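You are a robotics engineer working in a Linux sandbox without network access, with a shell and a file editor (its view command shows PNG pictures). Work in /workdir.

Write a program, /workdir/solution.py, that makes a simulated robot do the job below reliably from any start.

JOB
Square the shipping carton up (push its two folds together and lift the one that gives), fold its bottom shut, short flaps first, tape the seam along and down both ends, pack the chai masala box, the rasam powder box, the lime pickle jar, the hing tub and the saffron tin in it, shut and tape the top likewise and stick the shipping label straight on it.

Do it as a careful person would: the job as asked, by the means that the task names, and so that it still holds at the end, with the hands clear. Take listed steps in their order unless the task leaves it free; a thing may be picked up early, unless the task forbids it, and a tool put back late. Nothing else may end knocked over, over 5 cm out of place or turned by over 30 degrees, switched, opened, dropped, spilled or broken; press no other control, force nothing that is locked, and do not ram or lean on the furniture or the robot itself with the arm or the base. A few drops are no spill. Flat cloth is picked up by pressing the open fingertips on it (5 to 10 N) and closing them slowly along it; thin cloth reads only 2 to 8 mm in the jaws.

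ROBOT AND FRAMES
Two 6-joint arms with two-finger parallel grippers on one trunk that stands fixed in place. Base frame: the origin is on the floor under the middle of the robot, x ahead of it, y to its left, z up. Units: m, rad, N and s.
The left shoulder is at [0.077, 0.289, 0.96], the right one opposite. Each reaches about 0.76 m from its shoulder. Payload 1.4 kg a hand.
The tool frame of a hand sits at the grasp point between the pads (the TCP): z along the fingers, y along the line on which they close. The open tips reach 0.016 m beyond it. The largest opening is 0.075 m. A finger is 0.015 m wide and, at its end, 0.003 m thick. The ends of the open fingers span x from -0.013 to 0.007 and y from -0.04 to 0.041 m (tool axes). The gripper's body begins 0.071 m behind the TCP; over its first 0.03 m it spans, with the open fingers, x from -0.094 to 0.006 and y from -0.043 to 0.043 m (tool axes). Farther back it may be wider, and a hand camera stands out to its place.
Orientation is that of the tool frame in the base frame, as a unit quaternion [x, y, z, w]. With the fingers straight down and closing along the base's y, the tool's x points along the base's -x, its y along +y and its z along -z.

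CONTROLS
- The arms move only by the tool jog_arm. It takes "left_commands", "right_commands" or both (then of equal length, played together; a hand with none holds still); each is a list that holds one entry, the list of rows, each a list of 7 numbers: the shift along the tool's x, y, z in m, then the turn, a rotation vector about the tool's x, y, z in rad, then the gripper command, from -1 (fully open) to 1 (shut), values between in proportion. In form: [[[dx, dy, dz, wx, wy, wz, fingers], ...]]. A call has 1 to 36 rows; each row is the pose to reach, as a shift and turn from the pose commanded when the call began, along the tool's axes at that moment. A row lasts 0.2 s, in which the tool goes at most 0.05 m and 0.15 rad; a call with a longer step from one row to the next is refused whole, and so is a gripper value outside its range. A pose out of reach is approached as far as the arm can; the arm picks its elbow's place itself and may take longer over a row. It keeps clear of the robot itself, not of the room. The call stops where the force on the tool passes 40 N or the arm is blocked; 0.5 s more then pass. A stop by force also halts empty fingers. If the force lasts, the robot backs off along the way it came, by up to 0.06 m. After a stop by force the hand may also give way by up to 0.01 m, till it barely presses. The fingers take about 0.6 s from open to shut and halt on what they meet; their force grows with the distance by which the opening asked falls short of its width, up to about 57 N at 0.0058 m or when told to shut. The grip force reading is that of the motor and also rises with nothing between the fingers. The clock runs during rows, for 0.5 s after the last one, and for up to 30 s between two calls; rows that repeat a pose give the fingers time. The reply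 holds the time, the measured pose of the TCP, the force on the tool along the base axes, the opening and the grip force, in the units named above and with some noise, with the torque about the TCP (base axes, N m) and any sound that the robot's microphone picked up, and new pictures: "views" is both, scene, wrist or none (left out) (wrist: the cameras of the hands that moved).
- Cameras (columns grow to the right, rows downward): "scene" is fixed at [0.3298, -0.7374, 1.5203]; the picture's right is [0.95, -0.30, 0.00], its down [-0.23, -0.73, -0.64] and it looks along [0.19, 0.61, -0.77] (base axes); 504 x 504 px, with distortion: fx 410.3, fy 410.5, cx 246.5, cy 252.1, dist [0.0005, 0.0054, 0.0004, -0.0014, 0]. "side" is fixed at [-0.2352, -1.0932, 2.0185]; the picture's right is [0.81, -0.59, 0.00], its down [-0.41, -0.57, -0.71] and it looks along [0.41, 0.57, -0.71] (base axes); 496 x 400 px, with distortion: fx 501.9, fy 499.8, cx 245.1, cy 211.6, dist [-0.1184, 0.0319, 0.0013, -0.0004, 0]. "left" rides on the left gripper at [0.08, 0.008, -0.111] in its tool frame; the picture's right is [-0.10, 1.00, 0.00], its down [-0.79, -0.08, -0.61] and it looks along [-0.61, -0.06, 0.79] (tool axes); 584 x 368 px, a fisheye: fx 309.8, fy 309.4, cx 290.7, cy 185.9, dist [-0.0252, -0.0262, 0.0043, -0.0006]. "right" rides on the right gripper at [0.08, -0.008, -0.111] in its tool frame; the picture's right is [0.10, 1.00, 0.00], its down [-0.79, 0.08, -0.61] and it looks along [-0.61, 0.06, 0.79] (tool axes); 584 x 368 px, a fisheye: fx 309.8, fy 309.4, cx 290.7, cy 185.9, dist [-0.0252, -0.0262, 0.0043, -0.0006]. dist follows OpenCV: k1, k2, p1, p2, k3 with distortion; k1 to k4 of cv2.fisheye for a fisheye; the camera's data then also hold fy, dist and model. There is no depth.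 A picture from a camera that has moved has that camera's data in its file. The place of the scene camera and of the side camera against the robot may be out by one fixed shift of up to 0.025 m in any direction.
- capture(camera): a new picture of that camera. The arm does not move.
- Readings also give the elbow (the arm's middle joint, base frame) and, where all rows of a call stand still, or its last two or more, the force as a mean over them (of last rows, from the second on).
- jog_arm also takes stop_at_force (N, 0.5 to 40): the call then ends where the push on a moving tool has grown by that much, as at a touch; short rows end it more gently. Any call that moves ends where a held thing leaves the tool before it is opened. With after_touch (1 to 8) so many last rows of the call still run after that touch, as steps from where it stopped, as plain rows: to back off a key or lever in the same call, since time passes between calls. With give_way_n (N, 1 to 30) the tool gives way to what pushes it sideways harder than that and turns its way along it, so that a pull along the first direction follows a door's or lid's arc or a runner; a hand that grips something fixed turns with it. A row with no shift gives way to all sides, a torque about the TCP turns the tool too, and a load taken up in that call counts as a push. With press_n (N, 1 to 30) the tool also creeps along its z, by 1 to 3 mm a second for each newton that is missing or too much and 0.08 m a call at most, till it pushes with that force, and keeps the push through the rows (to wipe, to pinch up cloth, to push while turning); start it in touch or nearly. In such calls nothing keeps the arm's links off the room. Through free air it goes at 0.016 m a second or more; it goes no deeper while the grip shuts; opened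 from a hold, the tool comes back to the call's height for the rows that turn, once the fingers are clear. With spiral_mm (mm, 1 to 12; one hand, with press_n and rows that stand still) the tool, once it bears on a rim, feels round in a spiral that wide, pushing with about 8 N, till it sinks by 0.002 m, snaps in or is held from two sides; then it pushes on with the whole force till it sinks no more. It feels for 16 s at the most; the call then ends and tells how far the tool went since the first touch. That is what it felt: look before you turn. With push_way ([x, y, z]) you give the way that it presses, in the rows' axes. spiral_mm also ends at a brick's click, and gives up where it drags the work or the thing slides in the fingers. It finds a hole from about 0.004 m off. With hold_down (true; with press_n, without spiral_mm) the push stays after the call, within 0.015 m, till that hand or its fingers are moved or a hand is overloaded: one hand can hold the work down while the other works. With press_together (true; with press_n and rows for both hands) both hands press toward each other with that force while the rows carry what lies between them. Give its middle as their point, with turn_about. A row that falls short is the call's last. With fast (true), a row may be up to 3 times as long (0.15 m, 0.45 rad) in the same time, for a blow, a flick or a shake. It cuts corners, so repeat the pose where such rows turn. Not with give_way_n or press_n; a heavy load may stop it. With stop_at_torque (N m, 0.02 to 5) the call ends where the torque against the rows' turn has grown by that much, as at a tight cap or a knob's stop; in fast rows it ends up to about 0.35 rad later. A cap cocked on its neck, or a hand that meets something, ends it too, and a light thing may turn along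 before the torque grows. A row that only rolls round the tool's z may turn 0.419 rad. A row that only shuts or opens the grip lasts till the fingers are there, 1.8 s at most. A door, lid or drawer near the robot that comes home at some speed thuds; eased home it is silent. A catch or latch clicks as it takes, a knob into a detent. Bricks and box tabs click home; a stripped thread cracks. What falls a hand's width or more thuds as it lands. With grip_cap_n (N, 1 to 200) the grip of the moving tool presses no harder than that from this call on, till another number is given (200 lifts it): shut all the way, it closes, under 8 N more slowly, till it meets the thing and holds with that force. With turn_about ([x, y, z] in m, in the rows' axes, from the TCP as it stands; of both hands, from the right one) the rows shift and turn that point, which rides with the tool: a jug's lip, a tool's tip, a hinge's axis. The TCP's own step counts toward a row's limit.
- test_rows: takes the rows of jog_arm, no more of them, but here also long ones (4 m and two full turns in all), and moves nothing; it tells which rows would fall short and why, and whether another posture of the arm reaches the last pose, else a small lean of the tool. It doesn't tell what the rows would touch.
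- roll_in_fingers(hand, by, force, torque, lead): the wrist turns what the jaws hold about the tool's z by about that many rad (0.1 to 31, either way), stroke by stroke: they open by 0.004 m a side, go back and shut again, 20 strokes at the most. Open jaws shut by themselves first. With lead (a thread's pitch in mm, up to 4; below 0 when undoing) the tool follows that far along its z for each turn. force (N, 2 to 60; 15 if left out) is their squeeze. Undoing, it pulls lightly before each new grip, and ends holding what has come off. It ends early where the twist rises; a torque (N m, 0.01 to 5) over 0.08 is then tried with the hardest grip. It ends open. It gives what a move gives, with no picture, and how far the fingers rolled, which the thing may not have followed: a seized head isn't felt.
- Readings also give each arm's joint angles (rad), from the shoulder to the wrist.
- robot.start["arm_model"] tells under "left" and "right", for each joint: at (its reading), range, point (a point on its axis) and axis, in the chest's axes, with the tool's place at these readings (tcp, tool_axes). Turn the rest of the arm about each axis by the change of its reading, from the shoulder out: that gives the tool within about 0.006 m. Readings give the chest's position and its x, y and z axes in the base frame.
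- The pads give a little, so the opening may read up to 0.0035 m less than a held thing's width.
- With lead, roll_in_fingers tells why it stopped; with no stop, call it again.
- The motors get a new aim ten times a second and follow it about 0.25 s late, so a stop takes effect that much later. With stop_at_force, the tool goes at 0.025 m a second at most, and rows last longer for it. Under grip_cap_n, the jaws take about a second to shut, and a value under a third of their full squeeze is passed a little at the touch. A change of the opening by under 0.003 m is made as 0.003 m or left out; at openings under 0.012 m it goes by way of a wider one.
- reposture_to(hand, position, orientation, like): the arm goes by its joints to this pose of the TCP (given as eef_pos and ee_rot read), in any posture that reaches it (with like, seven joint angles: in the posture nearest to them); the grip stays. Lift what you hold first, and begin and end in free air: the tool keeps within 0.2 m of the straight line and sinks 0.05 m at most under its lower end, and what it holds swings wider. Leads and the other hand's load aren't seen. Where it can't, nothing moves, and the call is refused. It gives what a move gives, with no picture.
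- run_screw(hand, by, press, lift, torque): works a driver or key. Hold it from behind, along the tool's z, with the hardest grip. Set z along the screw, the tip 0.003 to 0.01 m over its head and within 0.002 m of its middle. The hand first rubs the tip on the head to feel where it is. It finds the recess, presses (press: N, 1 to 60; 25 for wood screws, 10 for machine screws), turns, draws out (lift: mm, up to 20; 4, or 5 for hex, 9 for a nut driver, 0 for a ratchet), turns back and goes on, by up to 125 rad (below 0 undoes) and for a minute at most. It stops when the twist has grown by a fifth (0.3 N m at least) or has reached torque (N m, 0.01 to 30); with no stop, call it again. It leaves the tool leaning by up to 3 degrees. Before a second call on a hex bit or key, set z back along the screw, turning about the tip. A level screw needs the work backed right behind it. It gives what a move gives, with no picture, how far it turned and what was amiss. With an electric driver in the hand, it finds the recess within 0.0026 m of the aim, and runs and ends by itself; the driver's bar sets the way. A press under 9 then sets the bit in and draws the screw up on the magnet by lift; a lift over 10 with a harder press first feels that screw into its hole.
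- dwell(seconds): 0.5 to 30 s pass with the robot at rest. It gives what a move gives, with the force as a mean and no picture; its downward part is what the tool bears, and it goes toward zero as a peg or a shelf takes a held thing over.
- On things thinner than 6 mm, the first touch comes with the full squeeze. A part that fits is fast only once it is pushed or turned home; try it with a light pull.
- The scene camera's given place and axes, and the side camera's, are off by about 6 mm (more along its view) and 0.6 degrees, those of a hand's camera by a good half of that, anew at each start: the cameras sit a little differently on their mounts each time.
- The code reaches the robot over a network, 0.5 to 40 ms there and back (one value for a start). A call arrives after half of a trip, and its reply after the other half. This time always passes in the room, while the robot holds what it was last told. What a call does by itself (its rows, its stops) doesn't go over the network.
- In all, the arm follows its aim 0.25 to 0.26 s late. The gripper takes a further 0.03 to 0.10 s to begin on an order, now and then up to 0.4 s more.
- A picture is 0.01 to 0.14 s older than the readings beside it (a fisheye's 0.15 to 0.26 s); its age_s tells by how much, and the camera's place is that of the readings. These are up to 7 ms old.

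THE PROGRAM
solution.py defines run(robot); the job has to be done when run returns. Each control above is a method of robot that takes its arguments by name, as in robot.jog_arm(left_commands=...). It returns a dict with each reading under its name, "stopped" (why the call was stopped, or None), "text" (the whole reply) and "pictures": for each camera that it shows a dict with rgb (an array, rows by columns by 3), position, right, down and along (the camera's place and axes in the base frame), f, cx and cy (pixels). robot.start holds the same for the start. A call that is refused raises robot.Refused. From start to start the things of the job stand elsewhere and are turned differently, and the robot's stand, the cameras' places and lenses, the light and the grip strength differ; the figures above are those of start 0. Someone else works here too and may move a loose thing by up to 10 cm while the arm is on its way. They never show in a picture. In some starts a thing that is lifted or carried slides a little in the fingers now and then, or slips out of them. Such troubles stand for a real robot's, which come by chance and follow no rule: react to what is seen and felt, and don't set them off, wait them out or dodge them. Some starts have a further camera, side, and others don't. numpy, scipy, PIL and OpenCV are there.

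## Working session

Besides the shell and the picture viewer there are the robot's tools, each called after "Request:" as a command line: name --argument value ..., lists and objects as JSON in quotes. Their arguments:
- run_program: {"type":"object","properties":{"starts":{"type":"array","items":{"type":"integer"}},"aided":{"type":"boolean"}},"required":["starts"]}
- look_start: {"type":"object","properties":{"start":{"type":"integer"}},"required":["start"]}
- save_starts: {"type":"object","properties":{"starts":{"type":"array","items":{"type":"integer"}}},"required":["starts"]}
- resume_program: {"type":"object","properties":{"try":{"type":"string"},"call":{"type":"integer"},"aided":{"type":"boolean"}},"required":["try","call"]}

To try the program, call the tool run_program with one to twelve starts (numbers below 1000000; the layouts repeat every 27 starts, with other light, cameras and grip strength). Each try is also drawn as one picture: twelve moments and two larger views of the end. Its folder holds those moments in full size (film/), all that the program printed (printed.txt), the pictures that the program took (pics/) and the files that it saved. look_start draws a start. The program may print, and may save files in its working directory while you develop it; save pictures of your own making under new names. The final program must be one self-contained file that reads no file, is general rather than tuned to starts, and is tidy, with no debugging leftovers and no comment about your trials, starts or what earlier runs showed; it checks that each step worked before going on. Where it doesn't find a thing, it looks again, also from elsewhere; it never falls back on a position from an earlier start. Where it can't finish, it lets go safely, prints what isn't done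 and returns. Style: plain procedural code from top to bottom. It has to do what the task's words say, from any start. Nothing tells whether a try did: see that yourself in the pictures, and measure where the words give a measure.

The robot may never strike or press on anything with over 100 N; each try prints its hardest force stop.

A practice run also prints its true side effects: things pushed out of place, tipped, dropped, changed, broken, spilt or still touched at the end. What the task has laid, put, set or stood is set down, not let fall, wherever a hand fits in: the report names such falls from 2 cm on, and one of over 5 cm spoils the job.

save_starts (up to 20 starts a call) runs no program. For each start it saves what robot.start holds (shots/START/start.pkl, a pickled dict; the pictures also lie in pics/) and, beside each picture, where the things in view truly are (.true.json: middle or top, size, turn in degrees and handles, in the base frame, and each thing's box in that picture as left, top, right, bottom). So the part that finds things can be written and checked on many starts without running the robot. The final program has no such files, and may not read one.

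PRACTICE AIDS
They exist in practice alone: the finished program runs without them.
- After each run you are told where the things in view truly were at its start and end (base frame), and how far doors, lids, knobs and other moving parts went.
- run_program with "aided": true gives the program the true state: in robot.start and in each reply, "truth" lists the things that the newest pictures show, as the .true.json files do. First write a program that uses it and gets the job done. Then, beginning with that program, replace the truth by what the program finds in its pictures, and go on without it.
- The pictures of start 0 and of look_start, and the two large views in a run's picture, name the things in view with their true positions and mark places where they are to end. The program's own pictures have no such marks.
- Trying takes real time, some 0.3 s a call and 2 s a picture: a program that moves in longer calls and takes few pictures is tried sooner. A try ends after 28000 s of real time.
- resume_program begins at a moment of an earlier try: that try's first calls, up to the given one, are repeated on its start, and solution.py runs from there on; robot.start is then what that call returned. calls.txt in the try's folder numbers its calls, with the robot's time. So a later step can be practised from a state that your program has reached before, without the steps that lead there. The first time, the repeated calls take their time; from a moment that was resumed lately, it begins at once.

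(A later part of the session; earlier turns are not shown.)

```bash
cd /workdir; cat src/geo.py src/motion.py src/space.py
```

```text
import math
import numpy as np
import cv2
from scipy.spatial.transform import Rotation as Rot

np.set_printoptions(precision=4, suppress=True, linewidth=160)
X, Y, Z = np.eye(3)
deg = math.radians


def V(*a):
    return np.array(a, float)


def unit(v):
    v = np.asarray(v, float)
    return v / np.linalg.norm(v)


def turned(v):
    return cv2.Rodrigues(np.asarray(v, float))[0]


def rot(axis, angle):
    return turned(unit(axis) * angle)


def rotvec(R):
    return Rot.from_matrix(R).as_rotvec()


def frame(z, y=None, x=None):
    z = unit(z)
    if y is None:
        y = np.cross(z, x)
    y = unit(y - z * (z @ y))
    return np.column_stack([np.cross(y, z), y, z])


DOWN = frame(-Z, Y)
LIM = np.array([[-2.583, 3.019], [-1.535, 2.059], [0.035, 3.054], [-1.535, 1.535], [0.035, 3.106], [-2.059, 2.059]])


def ik(hand, p, R):
    s = 1.0 if hand == 'right' else -1.0
    w = p + R @ V(-0.044, 0, -0.1663) - V(0.06, -0.3 * s, 0.96)
    a = math.atan2(w[1], w[0])
    L = rot(Z, -a) @ R
    yaw = math.asin(max(-1, min(1, L[1, 2])))
    pitch = math.atan2(-L[2, 2], L[0, 2])
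    if pitch < -math.pi / 2:
        pitch += 2 * math.pi
    M = (rot(Y, pitch) @ rot(Z, yaw)).T @ L
    roll = math.atan2(M[2, 1], M[1, 1])
    r = math.hypot(w[0], w[1]) - 0.02 - 0.074 * math.cos(pitch)
    h = w[2] + 0.074 * math.sin(pitch)
    l1, l2, d = 0.264, 0.25224, math.hypot(r, h)
    c = (d * d - l1 * l1 - l2 * l2) / (2 * l1 * l2)
    e = math.acos(max(-1, min(1, c)))
    q2 = math.atan2(r, h) - math.atan2(l2 * math.sin(e), l1 + l2 * math.cos(e))
    q3 = e + 0.24017
    q4 = pitch - q2 - (q3 - math.pi / 2)
    q = V(s * a, q2, q3, q4, math.pi / 2 - s * yaw, s * roll)
    margin = min((q - LIM[:, 0]).min(), (LIM[:, 1] - q).min(), e if c < 1 else (l1 + l2 - d) * 10)
    return q, margin


def fk(hand, q, jac=False):
    s = 1.0 if hand == 'right' else -1.0
    p, R = V(0.06, -0.3 * s, 0.96), np.eye(3)
    pts, axes = [], []
    for off, ax, a in ((V(0, 0, 0), s * Z, q[0]), (V(0.02, 0, 0), Y, q[1]), (V(0, 0, 0.264), Y, q[2] - math.pi / 2),
                       (V(0.245, 0, 0.06), Y, q[3]), (V(0.074, 0, 0), -s * Z, q[4] - math.pi / 2), (V(0, 0, 0), s * X, q[5])):
        p = p + R @ off
        pts.append(p)
        axes.append(R @ ax)
        R = R @ rot(ax, a)
    p, R = p + R @ V(0.1663, 0, -0.044), R @ np.column_stack([-Z, Y, X])
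    if jac:
        return p, R, np.hstack([np.cross(axes, p - np.array(pts)), axes]).T, pts
    return p, R




def cam_of(pic):
    """Camera record: place, axes (columns right, down, along) and lens."""
    A = np.column_stack([pic['right'], pic['down'], pic['along']]).astype(float)
    u, _, vt = np.linalg.svd(A)
    return dict(p=np.array(pic['position'], float), R=u @ vt, f=V(pic['f'], pic.get('fy', pic['f'])), c=V(pic['cx'], pic['cy']),
                k=np.array(pic.get('dist', [0] * 5), float), fish=pic.get('model') == 'fisheye', rgb=pic.get('rgb'))


def project(cam, P):
    Q = (np.asarray(P, float) - cam['p']) @ cam['R']
    k = cam['k']
    if cam['fish']:
        r = np.hypot(Q[..., 0], Q[..., 1]) + 1e-12
        t = np.arctan2(r, Q[..., 2])
        u = np.minimum(t, 1.45) ** 2
        xy = Q[..., :2] * (t * (1 + u * (k[0] + u * (k[1] + u * (k[2] + u * k[3])))) / r)[..., None]
    else:
        w = np.maximum(Q[..., 2], 1e-3)
        x, y = Q[..., 0] / w, Q[..., 1] / w
        u = np.minimum(x * x + y * y, 1.5)
        g = 1 + u * (k[0] + u * (k[1] + u * k[4]))
        xy = np.stack([x * g + 2 * k[2] * x * y + k[3] * (u + 2 * x * x), y * g + k[2] * (u + 2 * y * y) + 2 * k[3] * x * y], -1)
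    return xy * cam['f'] + cam['c']


def rays(cam, px):
    xy = (np.asarray(px, float) - cam['c']) / cam['f']
    k = cam['k']
    if cam['fish']:
        r = np.hypot(xy[..., 0], xy[..., 1]) + 1e-12
        t = r.copy()
        for _ in range(8):
            u = np.minimum(t, 1.45) ** 2
            t = r / (1 + u * (k[0] + u * (k[1] + u * (k[2] + u * k[3]))))
        d = np.concatenate([xy * (np.sin(t) / r)[..., None], np.cos(t)[..., None]], -1)
    else:
        x, y = xy[..., 0], xy[..., 1]
        for _ in range(8):
            u = x * x + y * y
            g = 1 + u * (k[0] + u * (k[1] + u * k[4]))
            x, y = (xy[..., 0] - 2 * k[2] * x * y - k[3] * (u + 2 * x * x)) / g, (xy[..., 1] - k[2] * (u + 2 * y * y) - 2 * k[3] * x * y) / g
        d = np.stack([x, y, np.ones_like(x)], -1)
        d /= np.linalg.norm(d, axis=-1, keepdims=True)
    return d @ cam['R'].T


def on_plane(cam, px, z):
    d = rays(cam, px)
    return cam['p'] + d * ((z - cam['p'][2]) / d[..., 2])[..., None]
from geo import *
import re
from types import SimpleNamespace

HANDS = ('left', 'right')
SLACK = V(0.0063, 0.004, 0.009, 0.014, 0.015, 0.017)
SLACK_BY_LOAD = V(0, 0.019, 0.006, 0.009, 0.018, 0)
STIFF = V(80, 80, 80, 10, 10, 10)
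BACKLASH = V(0.003, 0.0015, 0.0005, 0.0015, 0.003, 0.004)
# One arm's unknowns: joint offsets (6), sag (4), shift and turn of its root (6), shift and turn of its camera (6).
ARM_MEAN = np.r_[np.zeros(6), 0.008, 0.0, 0.012, 0.012, np.zeros(12)]
ARM_SPREAD = np.r_[0.012, 0.015, 0.02, 0.04, 0.04, 0.03, 0.008, 0.015, 0.01, 0.01, [0.008] * 3, [0.01] * 3, [0.003] * 3, [0.007] * 3]


G = SimpleNamespace()


class Trouble(Exception):
    """A step that could not be done."""


def log(*a):  # dev
    G.__dict__.get('say', print)(*a)  # dev


def begin(robot):
    G.robot, G.r = robot, robot.start
    G.cmd, G.q, G.way, G.bias, G.grip, G.arm, G.load, G.mount, G.fixed, G.cast, G.push, G.point, G.held, G.blocks = ({} for _ in range(14))
    for h in HANDS:
        G.arm[h], G.load[h], G.grip[h], G.way[h] = ARM_MEAN.copy(), None, -1.0, np.zeros(6)
        G.point[h], G.held[h] = Z * 0.016, np.zeros((0, 4))
        cam, (p, R) = cam_of(G.r['pictures'][h]), read_pose(h)
        G.mount[h] = (R.T @ (cam['p'] - p), R.T @ cam['R'])
        resync(h)


def read_pose(h):
    return np.array(G.r[h + '_eef_pos'], float), Rot.from_quat(G.r[h + '_ee_rot']).as_matrix()


def weight(h, q):
    """Rough torques of the arm's own weight on its joints."""
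    p, R, J, _ = fk(h, q, True)
    F = -Z * 11.8
    t = J.T @ np.r_[F, np.cross(R @ V(-0.04, 0, -0.12), F)]
    upper, fore = 0.264 * math.sin(q[1]), 0.176 * math.sin(q[1] + q[2] - 0.24)
    return V(0, (t[1] + 19.1 * upper + 12.8 * fore) / 8, (t[2] + 12.8 * fore) / 4, t[3], t[4], 0)


def unseen(h, q, way, arm):
    """What the joints truly stand beyond their readings: offsets, sag and backlash."""
    return arm[:6] + np.r_[0, arm[6:10], 0] * weight(h, q) - BACKLASH * way


def root(h):
    return V(0.06, 0.3 if h == 'left' else -0.3, 0.96)


def place_of(h, q, arm=None):
    arm = G.arm[h] if arm is None else arm
    p, R = fk(h, q)
    B = turned(arm[13:16])
    return root(h) + B @ (p - root(h)) + arm[10:13], B @ R


def solve(h, p, R):
    B = turned(G.arm[h][13:16])
    return ik(h, root(h) + B.T @ (p - G.arm[h][10:13] - root(h)), B.T @ R)


def joints(h):
    q = ik(h, *read_pose(h))[0]
    return q + unseen(h, q, G.way[h], G.arm[h])


def pose(h):
    return place_of(h, joints(h))


def aim(h):
    return place_of(h, G.q[h])


def resync(h):
    G.cmd[h], G.q[h], G.way[h], G.bias[h], G.push[h] = read_pose(h), joints(h), np.zeros(6), np.zeros(6), np.zeros(3)


def anchor(h):
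    """Makes the robot's commanded pose known again: it becomes the measured one."""
    G.r = G.robot.reposture_to(hand=h, position=G.r[h + '_eef_pos'], orientation=G.r[h + '_ee_rot'], like=G.r[h + '_joint angles'])
    resync(h)


def eye(h, p, R, arm=None):
    """Place and axes of a hand's camera when the tool stands at p, R."""
    arm = G.arm[h] if arm is None else arm
    return p + R @ (G.mount[h][0] + arm[16:19]), R @ turned(arm[19:22]) @ G.mount[h][1]


def view(name):
    """The newest picture of a camera, with its calibrated place."""
    cam = cam_of(G.r['pictures'][name])
    if name in HANDS:
        cam['p'], cam['R'] = eye(name, *pose(name))
        cam['q'], cam['way'] = ik(name, *read_pose(name))[0], G.way[name]
    elif name in G.fixed:
        cam['p'], cam['R'] = G.fixed[name]
    cam['name'] = name
    return cam


def lead(h, q, way, push):
    """How far the joints' aims must lead to overcome friction, to bear the load and to push with the fingertips."""
    p, R, J, _ = fk(h, q, True)
    wrench = np.r_[push, np.cross(R @ G.point[h], push)]
    if G.load[h]:
        F = Z * G.load[h][0] * 9.81
        wrench += np.r_[F, np.cross(R @ G.load[h][1], F)]
    torque, own = J.T @ wrench, weight(h, q)
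    borne = np.abs(own - torque / V(1, 8, 4, 1, 1, 1))
    return torque / STIFF + (SLACK + SLACK_BY_LOAD * borne) * way - V(0, 0.001, 0.001, 0.002, 0, 0) - V(0, 0.003, 0, 0, 0.01, 0) * own


def between(a, b, t):
    return a[0] + (b[0] - a[0]) * t, a[1] @ turned(rotvec(a[1].T @ b[1]) * t)


def span(a, b, step, turn):
    return max(1, math.ceil(np.linalg.norm(b[0] - a[0]) / step - 1e-6), math.ceil(np.linalg.norm(rotvec(a[1].T @ b[1])) / turn - 1e-6))


def go(ways, step=0.035, turn=0.12, **kw):
    """ways: {hand: [(p, R[, grip[, push]]), ...]}; the hands pass their way points together."""
    last = {h: (*aim(h), G.grip[h], G.push[h]) for h in ways}
    track = {h: [] for h in ways}
    for i in range(max(len(w) for w in ways.values())):
        nxt = {}
        for h, w in ways.items():
            e = w[min(i, len(w) - 1)]
            nxt[h] = (*e, *last[h][len(e):])
        n = max(span(last[h], nxt[h], step, turn) for h in ways)
        for h in ways:
            for k in range(1, n + 1):
                q, m = solve(h, *between(last[h], nxt[h], k / n))
                if m < 0.03 and k == n: log('   !! reach', h, i, round(m, 3), q.round(2), nxt[h][0])  # dev
                track[h].append((q, nxt[h][2], last[h][3] + (nxt[h][3] - last[h][3]) * k / n))
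        last = nxt
    return drive(track, **kw)


def drive(track, push=None, **kw):
    """Plays tracks of (joints, grip[, push]), with the aims led by the joints' friction and the sag under load."""
    steps, prev = [], dict(G.cmd)
    way, q0 = dict(G.way), dict(G.q)
    count = len(next(iter(track.values())))
    for i in range(count):
        now = {}
        for h in track:
            q, g, F = (*track[h][i], G.push[h])[:3]
            if push and h in push:
                F = G.push[h] + (push[h] - G.push[h]) * (i + 1) / count
            way[h] = np.clip(way[h] + (q - q0[h]) / 0.004, -1, 1)
            G.bias[h] = G.bias[h] * np.exp(-np.abs(q - q0[h]) / 0.12 - np.abs(q - q0[h]).max() / 0.5)
            q0[h] = q
            qc = q - unseen(h, q, way[h], G.arm[h]) + G.bias[h] + lead(h, q, way[h], F)
            qc = np.clip(qc, LIM[:, 0] + V(0.01, 0.01, 0.26, 0.01, 0.03, 0.01), LIM[:, 1] - V(0.01, 0.01, 0.01, 0.01, 0.03, 0.01))
            now[h] = (fk(h, qc), g, q, way[h], F)
        n = max(span(prev[h], now[h][0], 0.048, 0.145) for h in track)
        for k in range(1, n + 1):
            steps.append({h: (between(prev[h], now[h][0], k / n), *now[h][1:]) for h in track})
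        prev = {h: now[h][0] for h in track}
    views = kw.pop('views', None)
    for i in range(0, len(steps), 36):
        part, args = steps[i:i + 36], {}
        for h in track:
            p0, R0 = G.cmd[h]
            args[h + '_commands'] = [[[*map(float, R0.T @ (s[h][0][0] - p0)), *map(float, rotvec(R0.T @ s[h][0][1])), float(s[h][1])] for s in part]]
        if views and i + 36 >= len(steps):
            args['views'] = views
        G.r = G.robot.jog_arm(**args, **kw)
        short = re.findall(r'(left|right) hand out of reach[^:]*: row (\d+)', G.r['text'])
        for h in track:
            G.cmd[h], G.grip[h], G.q[h], G.way[h], G.push[h] = part[min([len(part)] + [int(n) for _, n in short]) - 1][h]
        if G.r['stopped'] or 'out of reach' in G.r['text']:
            if G.r['stopped']:
                for h in HANDS:
                    resync(h)
            else:
                for h, _ in short:
                    anchor(h)
            break
    return G.r


def settle(*hands, tries=2, tol=0.002):
    """Nudges the joints until the readings agree with the aims."""
    for _ in range(tries):
        track = {}
        for h in hands:
            e = G.q[h] - joints(h)
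            a, b = aim(h), pose(h)
            if np.linalg.norm(a[0] - b[0]) < tol and np.abs(e).max() < 0.012:
                continue
            big = np.abs(e) > V(0.0015, 0.0015, 0.002, 0.003, 0.004, 0.008)
            same = big & (np.sign(e) == np.sign(G.way[h]))
            G.bias[h] = np.clip(G.bias[h] + np.where(same, e, 0.5 * e * big), -0.05, 0.05)
            G.way[h] = np.where(big & ~same, np.sign(e), G.way[h])
            track[h] = [(G.q[h], G.grip[h])] * 2
        if not track:
            break
        drive(track)


def move(h, p=None, R=None, g=None, **kw):
    a = aim(h)
    return go({h: [(a[0] if p is None else p, a[1] if R is None else R, G.grip[h] if g is None else g)]}, **kw)


def shift(h, d, **kw):
    return move(h, aim(h)[0] + np.asarray(d, float), **kw)


def fingers(h, g, **kw):
    return drive({h: [(G.q[h], g)] * 2}, **kw)


def bear(push, rows=3, **kw):
    """Stays in place while the hands' pushes change to {hand: force}."""
    return drive({h: [(G.q[h], G.grip[h])] * rows for h in push}, push, **kw)


def snap(name):
    G.r = {**G.r, **G.robot.capture(camera=name)}
    return view(name)


def dwell(t):
    G.r = G.robot.dwell(seconds=t)


def lean(heading, tilt, roll=0.0):
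    """Tool axes: fingers tilted from straight down toward a heading, then rolled (degrees)."""
    return rot(Z, deg(heading)) @ rot(Y, -deg(tilt)) @ DOWN @ rot(Z, deg(roll))


def heading(h, p):
    return math.degrees(math.atan2(p[1] - (0.3 if h == 'left' else -0.3), p[0] - 0.06))


def tip(p, R, *g):
    return (np.asarray(p, float) - R[:, 2] * 0.016, R, *g)


def swing(goals, grip=None, rate=0.11, hold=0, **kw):
    """Goes by the joints to {hand: (p, R)}."""
    end = {h: solve(h, *g[:2])[0] for h, g in goals.items()}
    n = 1 + int(max(np.abs(end[h] - G.q[h]).max() for h in end) / rate)
    return drive({h: [(G.q[h] + (end[h] - G.q[h]) * min(1, i / n), G.grip[h] if grip is None else grip) for i in range(1, n + hold + 1)] for h in end}, **kw)
from motion import *

TABLE = 0.74
# Balls (x, y, z, radius in the tool's frame) that make up a finger, and the rest of the hand.
FINGER = np.array([(.003, .001, .012, .004), (-.009, .001, .012, .004), (.002, .003, -.008, .005), (-.018, .003, -.008, .005),
                   (0, .007, -.032, .008), (-.017, .007, -.032, .008), (-.034, .007, -.032, .008),
                   (-.004, .011, -.058, .011), (-.028, .011, -.058, .011), (-.052, .011, -.058, .011), (-.08, .011, -.07, .012)])
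PALM = np.array([(x, y, -.09, .02) for x in (-.014, -.044, -.074) for y in (-.026, 0, .026)] +
                [(-.044, 0, -.125, .034), (-.044, 0, -.166, .04), (.02, 0, -.14, .01), (.052, 0, -.128, .01), (.085, 0, -.116, .019)])


def balls(h, q, width=None):
    """Centres and radii of balls that cover an arm and what it holds; the first 22 are the fingers."""
    width = 0.0375 * (1 - G.grip[h]) if width is None else width
    p, R, J, at = fk(h, q, True)
    finger = FINGER + V(0, width / 2, 0, 0)
    hand = np.vstack([finger, finger * V(1, -1, 1, 1), PALM, G.held[h]])
    up = J[3:, 4] * (1 if h == 'left' else -1)
    arm = [(*(at[4] + up * .05), .035), (*at[3], .042), (*at[2], .052)]
    arm += [(*(at[2] + (at[3] - at[2]) * t), .042) for t in (.2, .4, .6, .8)]
    arm = np.array(arm)
    P = np.vstack([p + hand[:, :3] @ R.T, arm[:, :3]])
    return root(h) + (P - root(h)) @ turned(G.arm[h][13:16]).T + G.arm[h][10:13], np.r_[hand[:, 3], arm[:, 3]]


def whole(h, q, width=None):
    """The same with the upper arm and the arm's foot, as the other arm meets it."""
    P, r = balls(h, q, width)
    at = fk(h, q, True)[3]
    more = [at[1] + (at[2] - at[1]) * t for t in (0, .25, .5, .75)] + [root(h) - Z * .05]
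    return np.vstack([P, more]), np.r_[r, [.055] * 5]


def block(centre, yaw, size):
    return np.asarray(centre, float), rot(Z, yaw), np.asarray(size, float) / 2


def gaps(P, r, blocks):
    """Each ball's distance from the nearest block."""
    best = np.full(len(P), 1.0)
    for c, A, half in blocks:
        d = np.abs((P - c) @ A) - half
        best = np.minimum(best, np.linalg.norm(np.maximum(d, 0), axis=1) + np.minimum(d.max(1), 0))
    return best - r


def other(h):
    return HANDS[1 - HANDS.index(h)]


def room(h, q, skip=(), width=None, mate=None, first=0):
    """An arm's distance from the things that are known, and from the other arm's balls."""
    P, r = (a[first:] for a in balls(h, q, width))
    gap = gaps(P, r, [b for name, b in G.blocks.items() if name not in skip]).min()
    if mate is not None:
        gap = min(gap, (np.linalg.norm(P[:, None] - mate[0], axis=2) - r[:, None] - mate[1]).min())
    return gap


def rate(h, poses, skip=(), width=None, mate=None, first=0):
    """The least joint margin and the least room over some poses of a hand."""
    solved = [solve(h, *e[:2]) for e in poses]
    margin = min(m for q, m in solved)
    return margin, min(room(h, q, skip, width, mate, first) for q, m in solved) if margin > 0 else -1.0


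def strides(way, pace):
    out = []
    for a, b in zip(way, way[1:]):
        n = 1 + int(np.abs(b - a).max() / pace)
        out += [a + (b - a) * i / n for i in range(1, n + 1)]
    return out


def route(h, goal, width, mate):
    """Joint way points to a goal that keep clear of everything; the roomiest that was found."""
    start = G.q[h]
    ends = [(q, room(h, q, (), width, mate)) for q in (start, goal)]

    def lack(way, worst):
        most = 0.0
        steps = strides(way, 0.07)
        for q in steps[1::3] + steps[::3] + steps[2::3]:
            need = min(0.03, *(gap - 0.003 + 0.04 * np.abs(q - e).max() for e, gap in ends))
            most = max(most, need - room(h, q, (), width, mate))
            if most >= worst:
                break
        return most

    best = (lack([start, goal], 9), [start, goal])
    rng = np.random.default_rng(0)
    for i in range(250):
        if best[0] <= 0:
            break
        spread, vias = 0.03 + i * 0.001, []
        for t in ((0.5,), (0.0, 1.0), (0.2, 0.8))[i % 3]:
            p, R = place_of(h, start + (goal - start) * t)
            d = rng.normal(0, spread, 3) * V(0.6, 0.6, 0.7)
            p = p + V(d[0], d[1], abs(d[2]) + spread / 2) - R[:, 2] * spread * rng.random()
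            vias += [q for q, m in (solve(h, p, between((p, R), (p, lean(heading(h, p), 45)), k)[1]) for k in (0, 0.15, 0.3, 0.6)) if m > 0.3][:1]
        way = [start, *vias, goal]
        best = min(best, (lack(way, best[0]), way), key=lambda e: e[0])
    if best[0] > 0: log('   !! route', h, round(best[0], 3), [round(e[1], 3) for e in ends])  # dev
    return best[1]


def travel(goals, grip=None, pace=0.11, hold=1, **kw):
    """Takes the hands by their joints to {hand: (p, R)}, round what is in the way."""
    end = {h: solve(h, *g[:2])[0] for h, g in goals.items()}
    grips = {h: G.grip[h] if grip is None else grip for h in end}
    width = {h: 0.0375 * (1 - min(grips[h], G.grip[h])) for h in end}
    if len(end) == 2:
        ways = {h: strides(route(h, end[h], width[h], None), pace) for h in end}
        n = max(map(len, ways.values()))
        ways = {h: [w[min(i, len(w) - 1)] for i in range(n + hold)] for h, w in ways.items()}
        apart = [room('left', a, G.blocks, width['left'], whole('right', b, width['right'])) for a, b in zip(ways['left'], ways['right'])]
        if min(apart) > min(0.04, apart[0] - 0.005, apart[-1] - 0.005):
            return drive({h: [(q, grips[h]) for q in ways[h]] for h in end}, **kw)
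    for h in sorted(end, key=lambda h: -room(h, end[h], G.blocks, width[h], whole(other(h), G.q[other(h)]))):
        way = strides(route(h, end[h], width[h], whole(other(h), G.q[other(h)])), pace)
        drive({h: [(q, grips[h]) for q in way + way[-1:] * hold]}, **kw)
    return G.r
```

```bash
cd /workdir; cat src/vision.py src/calib.py src/harness.py src/carton.py
```

```text
from space import *
from scipy.ndimage import map_coordinates
from scipy.optimize import least_squares

LONG, WIDE, FLAP, CARD = 0.24, 0.17, 0.085, 0.004


def learn_cast(cam):
    """The camera's colour cast, taken from the grey table top."""
    P = np.array([[x, y, TABLE] for x in np.arange(0.34, 0.8, 0.01) for y in np.arange(-0.7, 0.36, 0.01)])
    px = project(cam, P)
    im = cv2.GaussianBlur(cam['rgb'].astype(np.float32), (0, 0), 1.5)
    px = px[in_view(cam, px, 5)].astype(int)
    c = np.log(im[px[:, 1], px[:, 0]] + 4)
    d = np.stack([c[:, 0] - c[:, 1], c[:, 2] - c[:, 1]], 1)[(c[:, 1] > math.log(80)) & (c[:, 1] < math.log(195))]
    d = d[(d[:, 0] - d[:, 1] < 0.33) & (np.abs(d) < 0.25).all(1)]
    m = np.median(d, 0)
    m = np.median(d[np.abs(d - m).max(1) < 0.05], 0)
    G.cast[cam['name']] = np.exp(-V(m[0], 0, m[1])).astype(np.float32)


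def in_view(cam, px, border):
    H, W = cam['rgb'].shape[:2]
    return (px[..., 0] > border) & (px[..., 0] < W - 1 - border) & (px[..., 1] > border) & (px[..., 1] < H - 1 - border)


def brown(cam):
    """Adds white-balanced colour maps to a view; returns red minus blue, which is about zero on the table."""
    if 'brown' not in cam:
        im = cv2.GaussianBlur(cam['rgb'].astype(np.float32), (0, 0), 0.7) * G.cast[cam['name']]
        lg = np.log(im + 4)
        cam.update(im=im, brown=im[..., 0] - im[..., 2], rb=lg[..., 0] - lg[..., 2], rg=lg[..., 0] - lg[..., 1])
    return cam['brown']


def is_card(rb, rg):
    return (rb > 0.32) & (rb < 0.9) & (rg > 0.09) & (rg < 0.36) & (rg < 0.62 * rb)


def sample(img, px):
    return map_coordinates(img, [px[..., 1], px[..., 0]], order=1, mode='nearest')


def flat_edges(m=(0.136, 0.132, 0.003, 0.003)):
    """Outline of the flat carton's upper face: points, edge directions, outward directions (x to the top, y to the left fold)."""
    lo, sh, g1, g2 = m
    def z(y):
        return 0.0139 - max(0.0, y - 0.035) * 0.035
    segs = []
    for s in (-1, 1):
        segs += [((s * lo, -0.205 + g1), (s * lo, 0.035 - g1), s * X), ((s * sh, 0.035 + g2), (s * sh, 0.205 - g2), s * X),
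                 ((s * 0.053, -0.205 + g1), (s * lo, -0.205 + g1), -Y), ((s * 0.05, 0.205 - g2), (s * sh, 0.205 - g2), Y)]
    segs += [((-0.049, -0.205), (0.049, -0.205), -Y), ((-0.045, 0.205), (0.045, 0.205), Y)]
    P, D, N = [], [], []
    for (a, b, n), k in zip(segs, [14, 10, 6, 6] * 2 + [6, 6]):
        a, b = V(*a, z(a[1])), V(*b, z(b[1]))
        for t in (np.arange(k) + 0.5) / k:
            P.append(a + (b - a) * t)
            D.append(unit(b - a))
            N.append(n)
    return np.array(P), np.array(D), np.array(N)


def find_edges(cam, P, D, N, reach):
    """Searches across each projected edge for the step from card to something else."""
    f = brown(cam)
    px = project(cam, P)
    t = project(cam, P + D * 0.002) - px
    n = np.stack([t[:, 1], -t[:, 0]], 1) / (np.linalg.norm(t, axis=1, keepdims=True) + 1e-9)
    n *= np.sign(((project(cam, P + N * 0.002) - px) * n).sum(1) + 1e-12)[:, None]
    s = np.arange(-reach - 4, reach + 4.01, 0.5)
    Q = px[:, None] + n[:, None] * s[None, :, None]
    v = sample(f, Q)
    g = v[:, :-4] - v[:, 4:]
    k = np.arange(8, len(s) - 8)
    inner, outer = Q[:, k - 6], Q[:, k + 8]
    rb, rg = sample(cam['rb'], inner), sample(cam['rg'], inner)
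    card = is_card(rb, rg)
    score = g[:, k - 2] * card * (1 - 0.4 * np.abs(s[k]) / (reach + 1))
    best = score.argmax(1)
    i, j = np.arange(len(P)), k[best] - 2
    a, b, c = g[i, j - 1], g[i, j], g[i, j + 1]
    off = s[k[best]] + 0.25 * np.clip((a - c) / np.minimum(a - 2 * b + c, -1e-6), -2, 2)
    hit = px + n * off[:, None]
    inside = sample(f, hit - n * 3)
    far = sample(cam['im'][..., 1], hit + n * 7)
    ok = (score[i, best] > 0.2 * inside) & (inside > 18) & (far > 0.42 * sample(cam['im'][..., 1], hit - n * 3))
    ok &= in_view(cam, hit, 4) & (((P - cam['p']) @ cam['R'][:, 2]) > 0.02)
    return ok, hit, n


def ground(x0, x1, y0, y1, z, cell):
    xs, ys = np.arange(x0, x1, cell), np.arange(y0, y1, cell)
    return np.stack([*np.meshgrid(xs, ys, indexing='ij'), np.full((len(xs), len(ys)), z)], -1)


def find_flat(cams):
    """Place (x, y, turn) of the flat carton from whole pictures, or None."""
    P = ground(0.1, 0.95, -0.7, 0.3, TABLE + 0.012, 0.005)
    vote = np.zeros(P.shape[:2], np.float32)
    for cam in cams:
        brown(cam)
        px = project(cam, P)
        rb, rg, g = sample(cam['rb'], px), sample(cam['rg'], px), sample(cam['im'][..., 1], px)
        vote += in_view(cam, px, 2) * (g > 60) * (is_card(rb, rg) * 1.0 - (np.abs(rb) < 0.15) * (g < 200))
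    k = np.arange(-56, 57) * 0.005
    a, b = np.meshgrid(k, k, indexing='ij')
    best = (0, None)
    for t in np.radians(np.arange(-90, 90, 2)):
        u, v = np.abs(a * math.cos(t) + b * math.sin(t)), np.abs(b * math.cos(t) - a * math.sin(t))
        inner, outer = (u < 0.134) & (v < 0.204), (u < 0.164) & (v < 0.234)
        score = cv2.filter2D(vote, -1, (inner * 2.0 - outer).astype(np.float32) / outer.sum(), borderType=cv2.BORDER_CONSTANT)
        i = np.unravel_index(score.argmax(), score.shape)
        if score[i] > best[0]:
            best = (score[i], V(*P[i][:2], t))
    return best[1] if best[0] > 0.35 * len(cams) else None


def slot_side(cam, flat):
    """Positive if the dark slots between the flaps lie on the side where the model has them."""
    def dark(y):
        P = np.array([[[s * u, y + d, 0.012] for d in np.arange(-0.014, 0.0141, 0.001)] for s in (-1, 1) for u in np.linspace(0.062, 0.122, 7)])
        px = project(cam, V(*flat[:2], TABLE) + P @ rot(Z, flat[2]).T)
        g, ok = sample(cam['im'][..., 1], px), is_card(sample(cam['rb'], px), sample(cam['rg'], px)) & in_view(cam, px, 2)
        return ((1 - g.min(1) / np.median(g, 1)) * (ok[:, 0] & ok[:, -1])).sum()
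    return dark(0.035) - dark(-0.035)


def nudged(cam, x):
    return dict(cam, p=cam['p'] + x[:3], R=turned(x[3:6]) @ cam['R'])


def sight_flat(cam, flat, reaches=(36, 28, 18, 10, 5, 3)):
    """The camera's place in the flat carton's frame, with the root of its information matrix, or None."""
    brown(cam)
    P, D, N = flat_edges()
    A = rot(Z, flat[2])
    cam, x = dict(cam, p=A.T @ (cam['p'] - V(*flat[:2], TABLE)), R=A.T @ cam['R']), np.zeros(6)
    for reach in reaches:
        ok, hit, n = find_edges(nudged(cam, x), P, D, N, reach)
        if ok.sum() < 25:
            return None
        fit = least_squares(lambda x: np.r_[((project(nudged(cam, x), P[ok]) - hit[ok]) * n[ok]).sum(1), x * reach / V(.2, .2, .2, 1, 1, 1)],
                            x, loss='cauchy', f_scale=max(0.4, reach / 8), max_nfev=12)
        x = fit.x
    good = np.abs(fit.fun[:-6]) < 1.0
    if good.sum() < 40 or good.mean() < 0.75:
        return None
    cam = nudged(cam, x)
    keep = np.nonzero(ok)[0][good]
    J = np.stack([((project(nudged(cam, e * 1e-5), P[keep]) - project(cam, P[keep])) * n[keep]).sum(1) / 1e-5 for e in np.eye(6)], 1)
    cov = np.linalg.inv(J.T @ J + np.eye(6)) * 1.5 ** 2 + np.diag(V(.0008, .0008, .0008, .002, .002, .002) ** 2)
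    return cam['p'], cam['R'], np.linalg.cholesky(np.linalg.inv(cov)).T


def finger_tip(cams):
    """Picture place of the shut fingertips; only the gripper is dark in all of a hand's pictures."""
    g = np.percentile([c['rgb'][110:200, 250:335].astype(np.float32).mean(2) for c in cams], 70, axis=0)
    g = cv2.resize(g, None, fx=4, fy=4, interpolation=cv2.INTER_LINEAR)
    body = g < (np.median(g[300:, 140:200]) + np.median(g[:60])) / 2
    n, lab = cv2.connectedComponents(body.astype(np.uint8))
    body = lab == np.bincount(lab[-1][lab[-1] > 0]).argmax()
    top = int(np.argmax(body.sum(1) >= 16))
    return V(250 + (np.nonzero(body[top + 6:top + 18])[1].mean() + 0.5) / 4 - 0.5, 110 + top / 4 - 0.5)


def adjust(shots, tips, flat):
    """Fits both arms' unknowns and the carton's place to the hand cameras' sightings of the flat carton."""
    def misfit(x):
        A, c = rot(Z, x[46]), V(x[44], x[45], TABLE)
        out = []
        for i, h in enumerate(HANDS):
            arm = x[22 * i:22 * i + 22]
            sag_of = np.r_[0, arm[6:10], 0]
            for s in shots:
                if s['name'] == h and s['seen']:
                    p, R = eye(h, *place_of(h, s['q'] + arm[:6] + sag_of * s['weight'] - BACKLASH * s['way'], arm), arm)
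                    out.append(s['seen'][2] @ np.r_[A.T @ (p - c) - s['seen'][0], cv2.Rodrigues(A.T @ R @ s['seen'][1].T)[0].ravel()])
            p, R = eye(h, np.zeros(3), np.eye(3), arm)
            out.append((project(dict(tips[h][0], p=p, R=R), V(0.0055, 0, 0.016)) - tips[h][1]) / 1.0)
            out.append((arm - ARM_MEAN) / ARM_SPREAD)
            out.append((place_of(h, usual[h] + arm[:6] + sag_of * load[h], arm)[0] - fk(h, usual[h])[0]) / 0.005)
        return np.concatenate(out)
    usual = {h: ik(h, root(h) * V(1, 0.5, 0) + V(0.36, 0, 0.85), lean(0, 15))[0] for h in HANDS}
    load = {h: weight(h, usual[h]) for h in HANDS}
    for s in shots:
        s['weight'] = weight(s['name'], s['q'])
    fit = least_squares(misfit, np.r_[G.arm['left'], G.arm['right'], flat], loss='soft_l1', f_scale=2.0, x_scale=np.r_[ARM_SPREAD, ARM_SPREAD, .01, .01, .02], max_nfev=10)
    G.arm = {'left': fit.x[:22], 'right': fit.x[22:44]}
    for s in shots:
        s['p'], s['R'] = eye(s['name'], *place_of(s['name'], s['q'] + unseen(s['name'], s['q'], s['way'], G.arm[s['name']])))
    return fit.x[44:], math.sqrt((fit.fun ** 2).mean())
from vision import *

# Poses (place, heading, tilt, roll) from which the hands look at the flat carton to calibrate the arms.
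SURVEY = {'left': [(0.55, 0.1, 0.91, -20, 20, 30), (0.28, 0.12, 0.92, -30, 0, 90), (0.33, 0.17, 0.91, -110, 50, -10),
                   (0.55, 0.08, 0.99, -60, 70, 80), (0.42, 0.1, 0.94, -20, 70, 70), (0.47, 0.08, 0.92, -10, 60, 60),
                   (0.29, 0.03, 1.0, -90, 60, -70), (0.39, 0.16, 0.94, -100, 50, -110), (0.41, 0.08, 0.94, -110, 10, -120)],
          'right': [(0.33, -0.19, 0.91, -120, 10, -90), (0.46, -0.19, 1.06, 30, 50, 110), (0.31, -0.54, 0.91, 100, 10, 110),
                    (0.5, -0.44, 0.91, 60, 50, 10), (0.33, -0.35, 0.91, 70, 50, 10), (0.29, -0.4, 0.98, 40, 0, -40),
                    (0.58, -0.31, 1.07, -20, 30, -110), (0.41, -0.39, 0.91, 10, 60, -60), (0.39, -0.39, 0.92, -30, 40, -70)]}


def locate_flat():
    """The flat carton as the fixed camera sees it now, or None."""
    cam = snap('scene')
    flat = find_flat([cam])
    if flat is not None and slot_side(cam, flat) < 0:
        flat[2] += math.pi
    return flat


def place_fixed(name, flat):
    """Corrects a fixed camera's place by its view of the flat carton."""
    cam = snap(name)
    seen = sight_flat(cam, flat)
    if seen:
        A, c = rot(Z, flat[2]), V(*flat[:2], TABLE)
        gap = np.r_[seen[0] - A.T @ (cam['p'] - c), rotvec(seen[1] @ cam['R'].T @ A)]
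        W = seen[2].T @ seen[2]
        x = np.linalg.solve(W + np.diag(V(.015, .015, .015, .008, .008, .008) ** -2), W @ gap)
        G.fixed[name] = (cam['p'] + A @ x[:3], turned(A @ x[3:]) @ cam['R'])


def calibrate():
    """Calibrates arms and cameras on the flat carton; returns the carton's place."""
    for name in G.r['pictures']:
        learn_cast(view(name))
    G.watchers = [name for name in G.r['pictures'] if name not in HANDS]
    flat = locate_flat()
    shots = []
    for i in range(len(SURVEY['left'])):
        swing({h: (V(*SURVEY[h][i][:3]), lean(*SURVEY[h][i][3:])) for h in HANDS}, grip=1.0, hold=2, views='wrist')
        shots += [view(h) for h in HANDS]
    for s in shots:
        s['seen'] = sight_flat(s, flat)
    own = {h: [s for s in shots if s['name'] == h] for h in HANDS}
    flat, rms = adjust(shots, {h: (own[h][0], finger_tip(own[h])) for h in HANDS}, flat)
    log('calibrated', flat, rms, [sum(s['seen'] is not None for s in own[h]) for h in HANDS])
    for h in HANDS:
        resync(h)
    swing({'left': (V(0.3, 0.2, 1.0), lean(-20, 25)), 'right': (V(0.28, -0.42, 1.0), lean(-20, 20))})
    for name in G.watchers:
        place_fixed(name, flat)
    return flat
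"""Development harness: wraps the robot, logs to log.txt, keeps the truth apart from the program, saves checkpoints."""
from motion import *
import pickle, glob, time, os, traceback
class Spy:
    def __init__(s,robot,n=0):
        s.robot,s.n,s.T,s.seen,s.t,s.pic=robot,n,{},{},0,0; s.Refused=robot.Refused; s.f=open('log.txt','a'); s.start=s.take(robot.start)
    def take(s,r):
        r=dict(r); t=r.pop('truth',None) or []
        for x in (t.get('things',t) if isinstance(t,dict) else t): s.T[x['name']]=x; s.seen[x['name']]=s.n
        s.t=r.get('t',s.t); return r
    def say(s,*a):
        s.f.write(f'[{s.n} {s.t:.0f}s] '+' '.join(f'{x:.4g}' if isinstance(x,float) else str(x) for x in a)+'\n'); s.f.flush()
    def __getattr__(s,name):
        fn=getattr(s.robot,name)
        def call(**kw):
            r=fn(**kw); s.n+=1; r=s.take(r)
            known=('stops so far','t:','left_','right_','chest','left joints','right joints')
            extra=[l for l in r['text'].split('\n') if not l.startswith(known)] if name!='capture' else []
            if extra or r.get('stopped'): s.say('   >>',r.get('stopped') or '',' | '.join(extra)[:260])
            return r
        return call
def attach(robot,run=None,name=None):
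    if run:
        d=pickle.load(open(glob.glob(f'/workdir/runs/{run}/ck_{name}.pkl')[0],'rb')); spy=Spy(robot,d.pop('_n')); spy.T={**d.pop('_T'),**spy.T}
        G.__dict__.update(d); G.robot=spy
    else: spy=Spy(robot)
    G.say=spy.say; G.spy=spy
    return spy
def ckpt(name):
    d={k:v for k,v in G.__dict__.items() if k not in('robot','say','spy')}; d['_n']=G.spy.n; d['_T']=G.spy.T
    pickle.dump(d,open(f'ck_{name}.pkl','wb')); log('== ckpt',name)
def slim(cam): return {k:v for k,v in cam.items() if k in('p','R','f','c','k','fish','rgb','name')}
def dump(name,**d):
    d['T']=dict(G.spy.T); d['seen']={k:G.spy.n-v for k,v in G.spy.seen.items()}; d['cast']=G.cast; pickle.dump(d,open(f'd_{name}.pkl','wb'))
from things import *

RIM = 0.051
SIDES = ('left', 'right', 'far', 'near')
CARDBOARD = 'card tape / table paper'
LOOKOUT = {'left': (V(0.28, 0.13, 1.04), lean(-72, 38, -70)), 'right': (V(0.22, -0.34, 1.02), lean(0, 45, -35))}


def sides(c, psi, skew=0.0):
    """For each side of a carton whose rim has its middle at c: the middle of its hinge, its outward direction and its length."""
    square, leaning = rot(Z, psi), rot(Z, psi + skew)
    return {'left': (c + square @ Y * LONG / 2 - Z * CARD, leaning @ Y, WIDE), 'right': (c - square @ Y * LONG / 2 - Z * CARD, -leaning @ Y, WIDE),
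            'far': (c + leaning @ X * WIDE / 2, square @ X, LONG), 'near': (c - leaning @ X * WIDE / 2, -square @ X, LONG)}


def panels(c, psi, skew, flaps, legs):
    """Walls and upper flaps as (middle of one edge, its direction, way to the opposite edge, length); legs: the lower flaps are straight."""
    out = {}
    for name, (hinge, n, length) in sides(c, psi, skew).items():
        a, along = deg(flaps[name]), np.cross(Z, n)
        out['wall ' + name] = (hinge, along, -Z * (2 * (hinge[2] - c[2] + RIM) + (FLAP if legs else 0.002)), length)
        out['flap ' + name] = (hinge, along, (Z * math.cos(a) - n * math.sin(a)) * FLAP, length - 0.006)
    return out


def sheets(parts):
    """The panels, with their thickness, cut into lumps that are small enough to stay convex in a fisheye's picture."""
    out = []
    for mid, along, way, length in parts.values():
        A = np.array([along * length, way, unit(np.cross(along, way)) * CARD])
        out += [mid + cuboid(a, a + 0.5, 0, 1, -0.5, 0.5) @ A for a in (-0.5, 0)]
    return out


def set_box(**news):
    """Notes what is known of the standing carton (c, psi, skew, legs, angles of the upper flaps), also as obstacles."""
    box = G.box
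    for key, value in news.items():
        (box.flaps if key in SIDES else vars(box))[key] = value
    box.c = V(*box.c[:2], TABLE + (2 * RIM + FLAP if box.legs else 2 * RIM + 0.002))
    G.blocks.pop('carton', None)
    for name, (mid, along, way, length) in panels(box.c, box.psi, box.skew, box.flaps, box.legs).items():
        G.blocks[name] = (mid + way / 2, frame(way, x=along), V(length, CARD, np.linalg.norm(way)) / 2)
    return box.c, box.psi


def look(*hands):
    """New pictures from the fixed cameras, and from these hands once they are at their lookouts."""
    away = {h: LOOKOUT[h] for h in hands if np.abs(solve(h, *LOOKOUT[h])[0] - G.q[h]).max() > 0.02 or G.grip[h] > -1}
    if away:
        travel(away, grip=-1.0, hold=2)
    return [snap(name) for name in (*hands, *G.watchers)]


def fit_box(cams, legs, free, guess=None, loose=1.0):
    """Fits the standing carton's place, and its skew and flaps if named in free. Returns the news, the fit's purity and its score."""
    box = G.box
    rim = TABLE + (2 * RIM + FLAP if legs else 2 * RIM + 0.002)

    def news(x):
        return {'skew': box.skew, **box.flaps, 'c': V(x[0], x[1], rim), 'psi': x[2], 'legs': legs, **dict(zip(free, x[3:]))}

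    def shape(x):
        n = news(x)
        return {CARDBOARD: sheets(panels(n['c'], n['psi'], n['skew'], n, legs))}
    x = [*(guess or (*box.c[:2], box.psi)), *(box.skew if k == 'skew' else box.flaps[k] for k in free)]
    x, pure, _ = match(cams, shape, x, [0.012 * loose, 0.012 * loose, 0.08 * loose, *(0.08 if k == 'skew' else 12 for k in free)], 0.04 * loose)
    return news(x), pure, covered(cams, shape(x))


def covered(cams, parts):
    """The share of the cardboard in and just round an outline that lies inside it."""
    inside = near = 0.0
    for w in windows(cams, parts, 0.03):
        for crop, mask in outlines(w, parts):
            reach = int(0.025 * w[2] * w[0]['f'][0] / np.linalg.norm(parts[CARDBOARD][0][0] - w[0]['p'])) | 1
            card = np.maximum(crop, 0) / w[2] ** 2
            inside, near = inside + card[mask > 0].sum(), near + card[cv2.dilate(mask, np.ones((2 * reach + 1,) * 2)) > 0].sum()
    return inside / (near + 1)


def see_box(*hands, free=()):
    """Measures the standing carton; returns the middle of its rim and its turn."""
    cams = look(*hands)
    best = fit_box(cams, G.box.legs, free)
    if min(best[1:]) < 0.94:
        tries = [fit_box(cams, G.box.legs, free, (*(G.box.c[:2] + d), G.box.psi), 3.0) for d in ((0, 0), (0.06, 0), (-0.06, 0), (0, 0.06), (0, -0.06))]
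        best = max([best] + tries, key=lambda e: e[1] + e[2])
    G.box.sure = min(best[1:])
    set_box(**best[0])
    G.spy.box(cams, best, free)  # dev
    return G.box.c, G.box.psi


def lying_frame(x):
    """Middle and axes of the opened carton as it lies on a long wall, bottom flaps toward the robot; x = (x, y, turn, skew)."""
    return V(x[0], x[1], TABLE + WIDE / 2 * math.cos(x[3]) + CARD / 2), rot(Z, x[2]) @ rot(Y, -math.pi / 2)


def lying_shape(x):
    mid, A = lying_frame(x)
    return {CARDBOARD: [mid + lump @ A.T for lump in sheets(panels(Z * RIM, 0, x[3], dict.fromkeys(SIDES, 0), True))]}


def see_lying(guess):
    """Place (x, y, turn, skew) of the lying carton and how well that fits."""
    cams = look(*HANDS)
    fits = [match(cams, lying_shape, (*guess[:3], deg(skew)), (0.015, 0.015, 0.08, 0.15), 0.07) for skew in (18, 45, 75)]
    x, pure, cover = max(((x, pure, covered(cams, lying_shape(x))) for x, pure, _ in fits), key=lambda e: e[1] + e[2])
    G.spy.lying(cams, x, pure, cover)  # dev
    return x, min(pure, cover)


def see_flat(guess):
    """Place (x, y, turn) of the flat carton, looked for near a guess and then everywhere."""
    cams = look(*HANDS)

    def shape(x):
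        return {CARDBOARD: [placed(x, cuboid(a * 0.135, (a + 1) * 0.135, b * 0.1025, (b + 1) * 0.1025, 0.002, 0.012)) for a in (-1, 0) for b in (-2, -1, 0, 1)]}
    x, pure, _ = match(cams, shape, guess, (0.015, 0.015, 0.08), 0.07)
    if min(pure, covered(cams, shape(x))) < 0.94:
        anew = find_flat(cams)
        if anew is None:
            raise Trouble('the flat carton is not to be seen')
        anew[2] += math.pi * round((guess[2] - anew[2]) / math.pi)
        x, pure, _ = match(cams, shape, anew, (0.01, 0.01, 0.05), 0.05)
    G.spy.flat(cams, x, pure, covered(cams, shape(x)))  # dev
    G.blocks['carton'] = block((*x[:2], TABLE + 0.007), x[2], (0.272, 0.41, 0.014))
    return x
```

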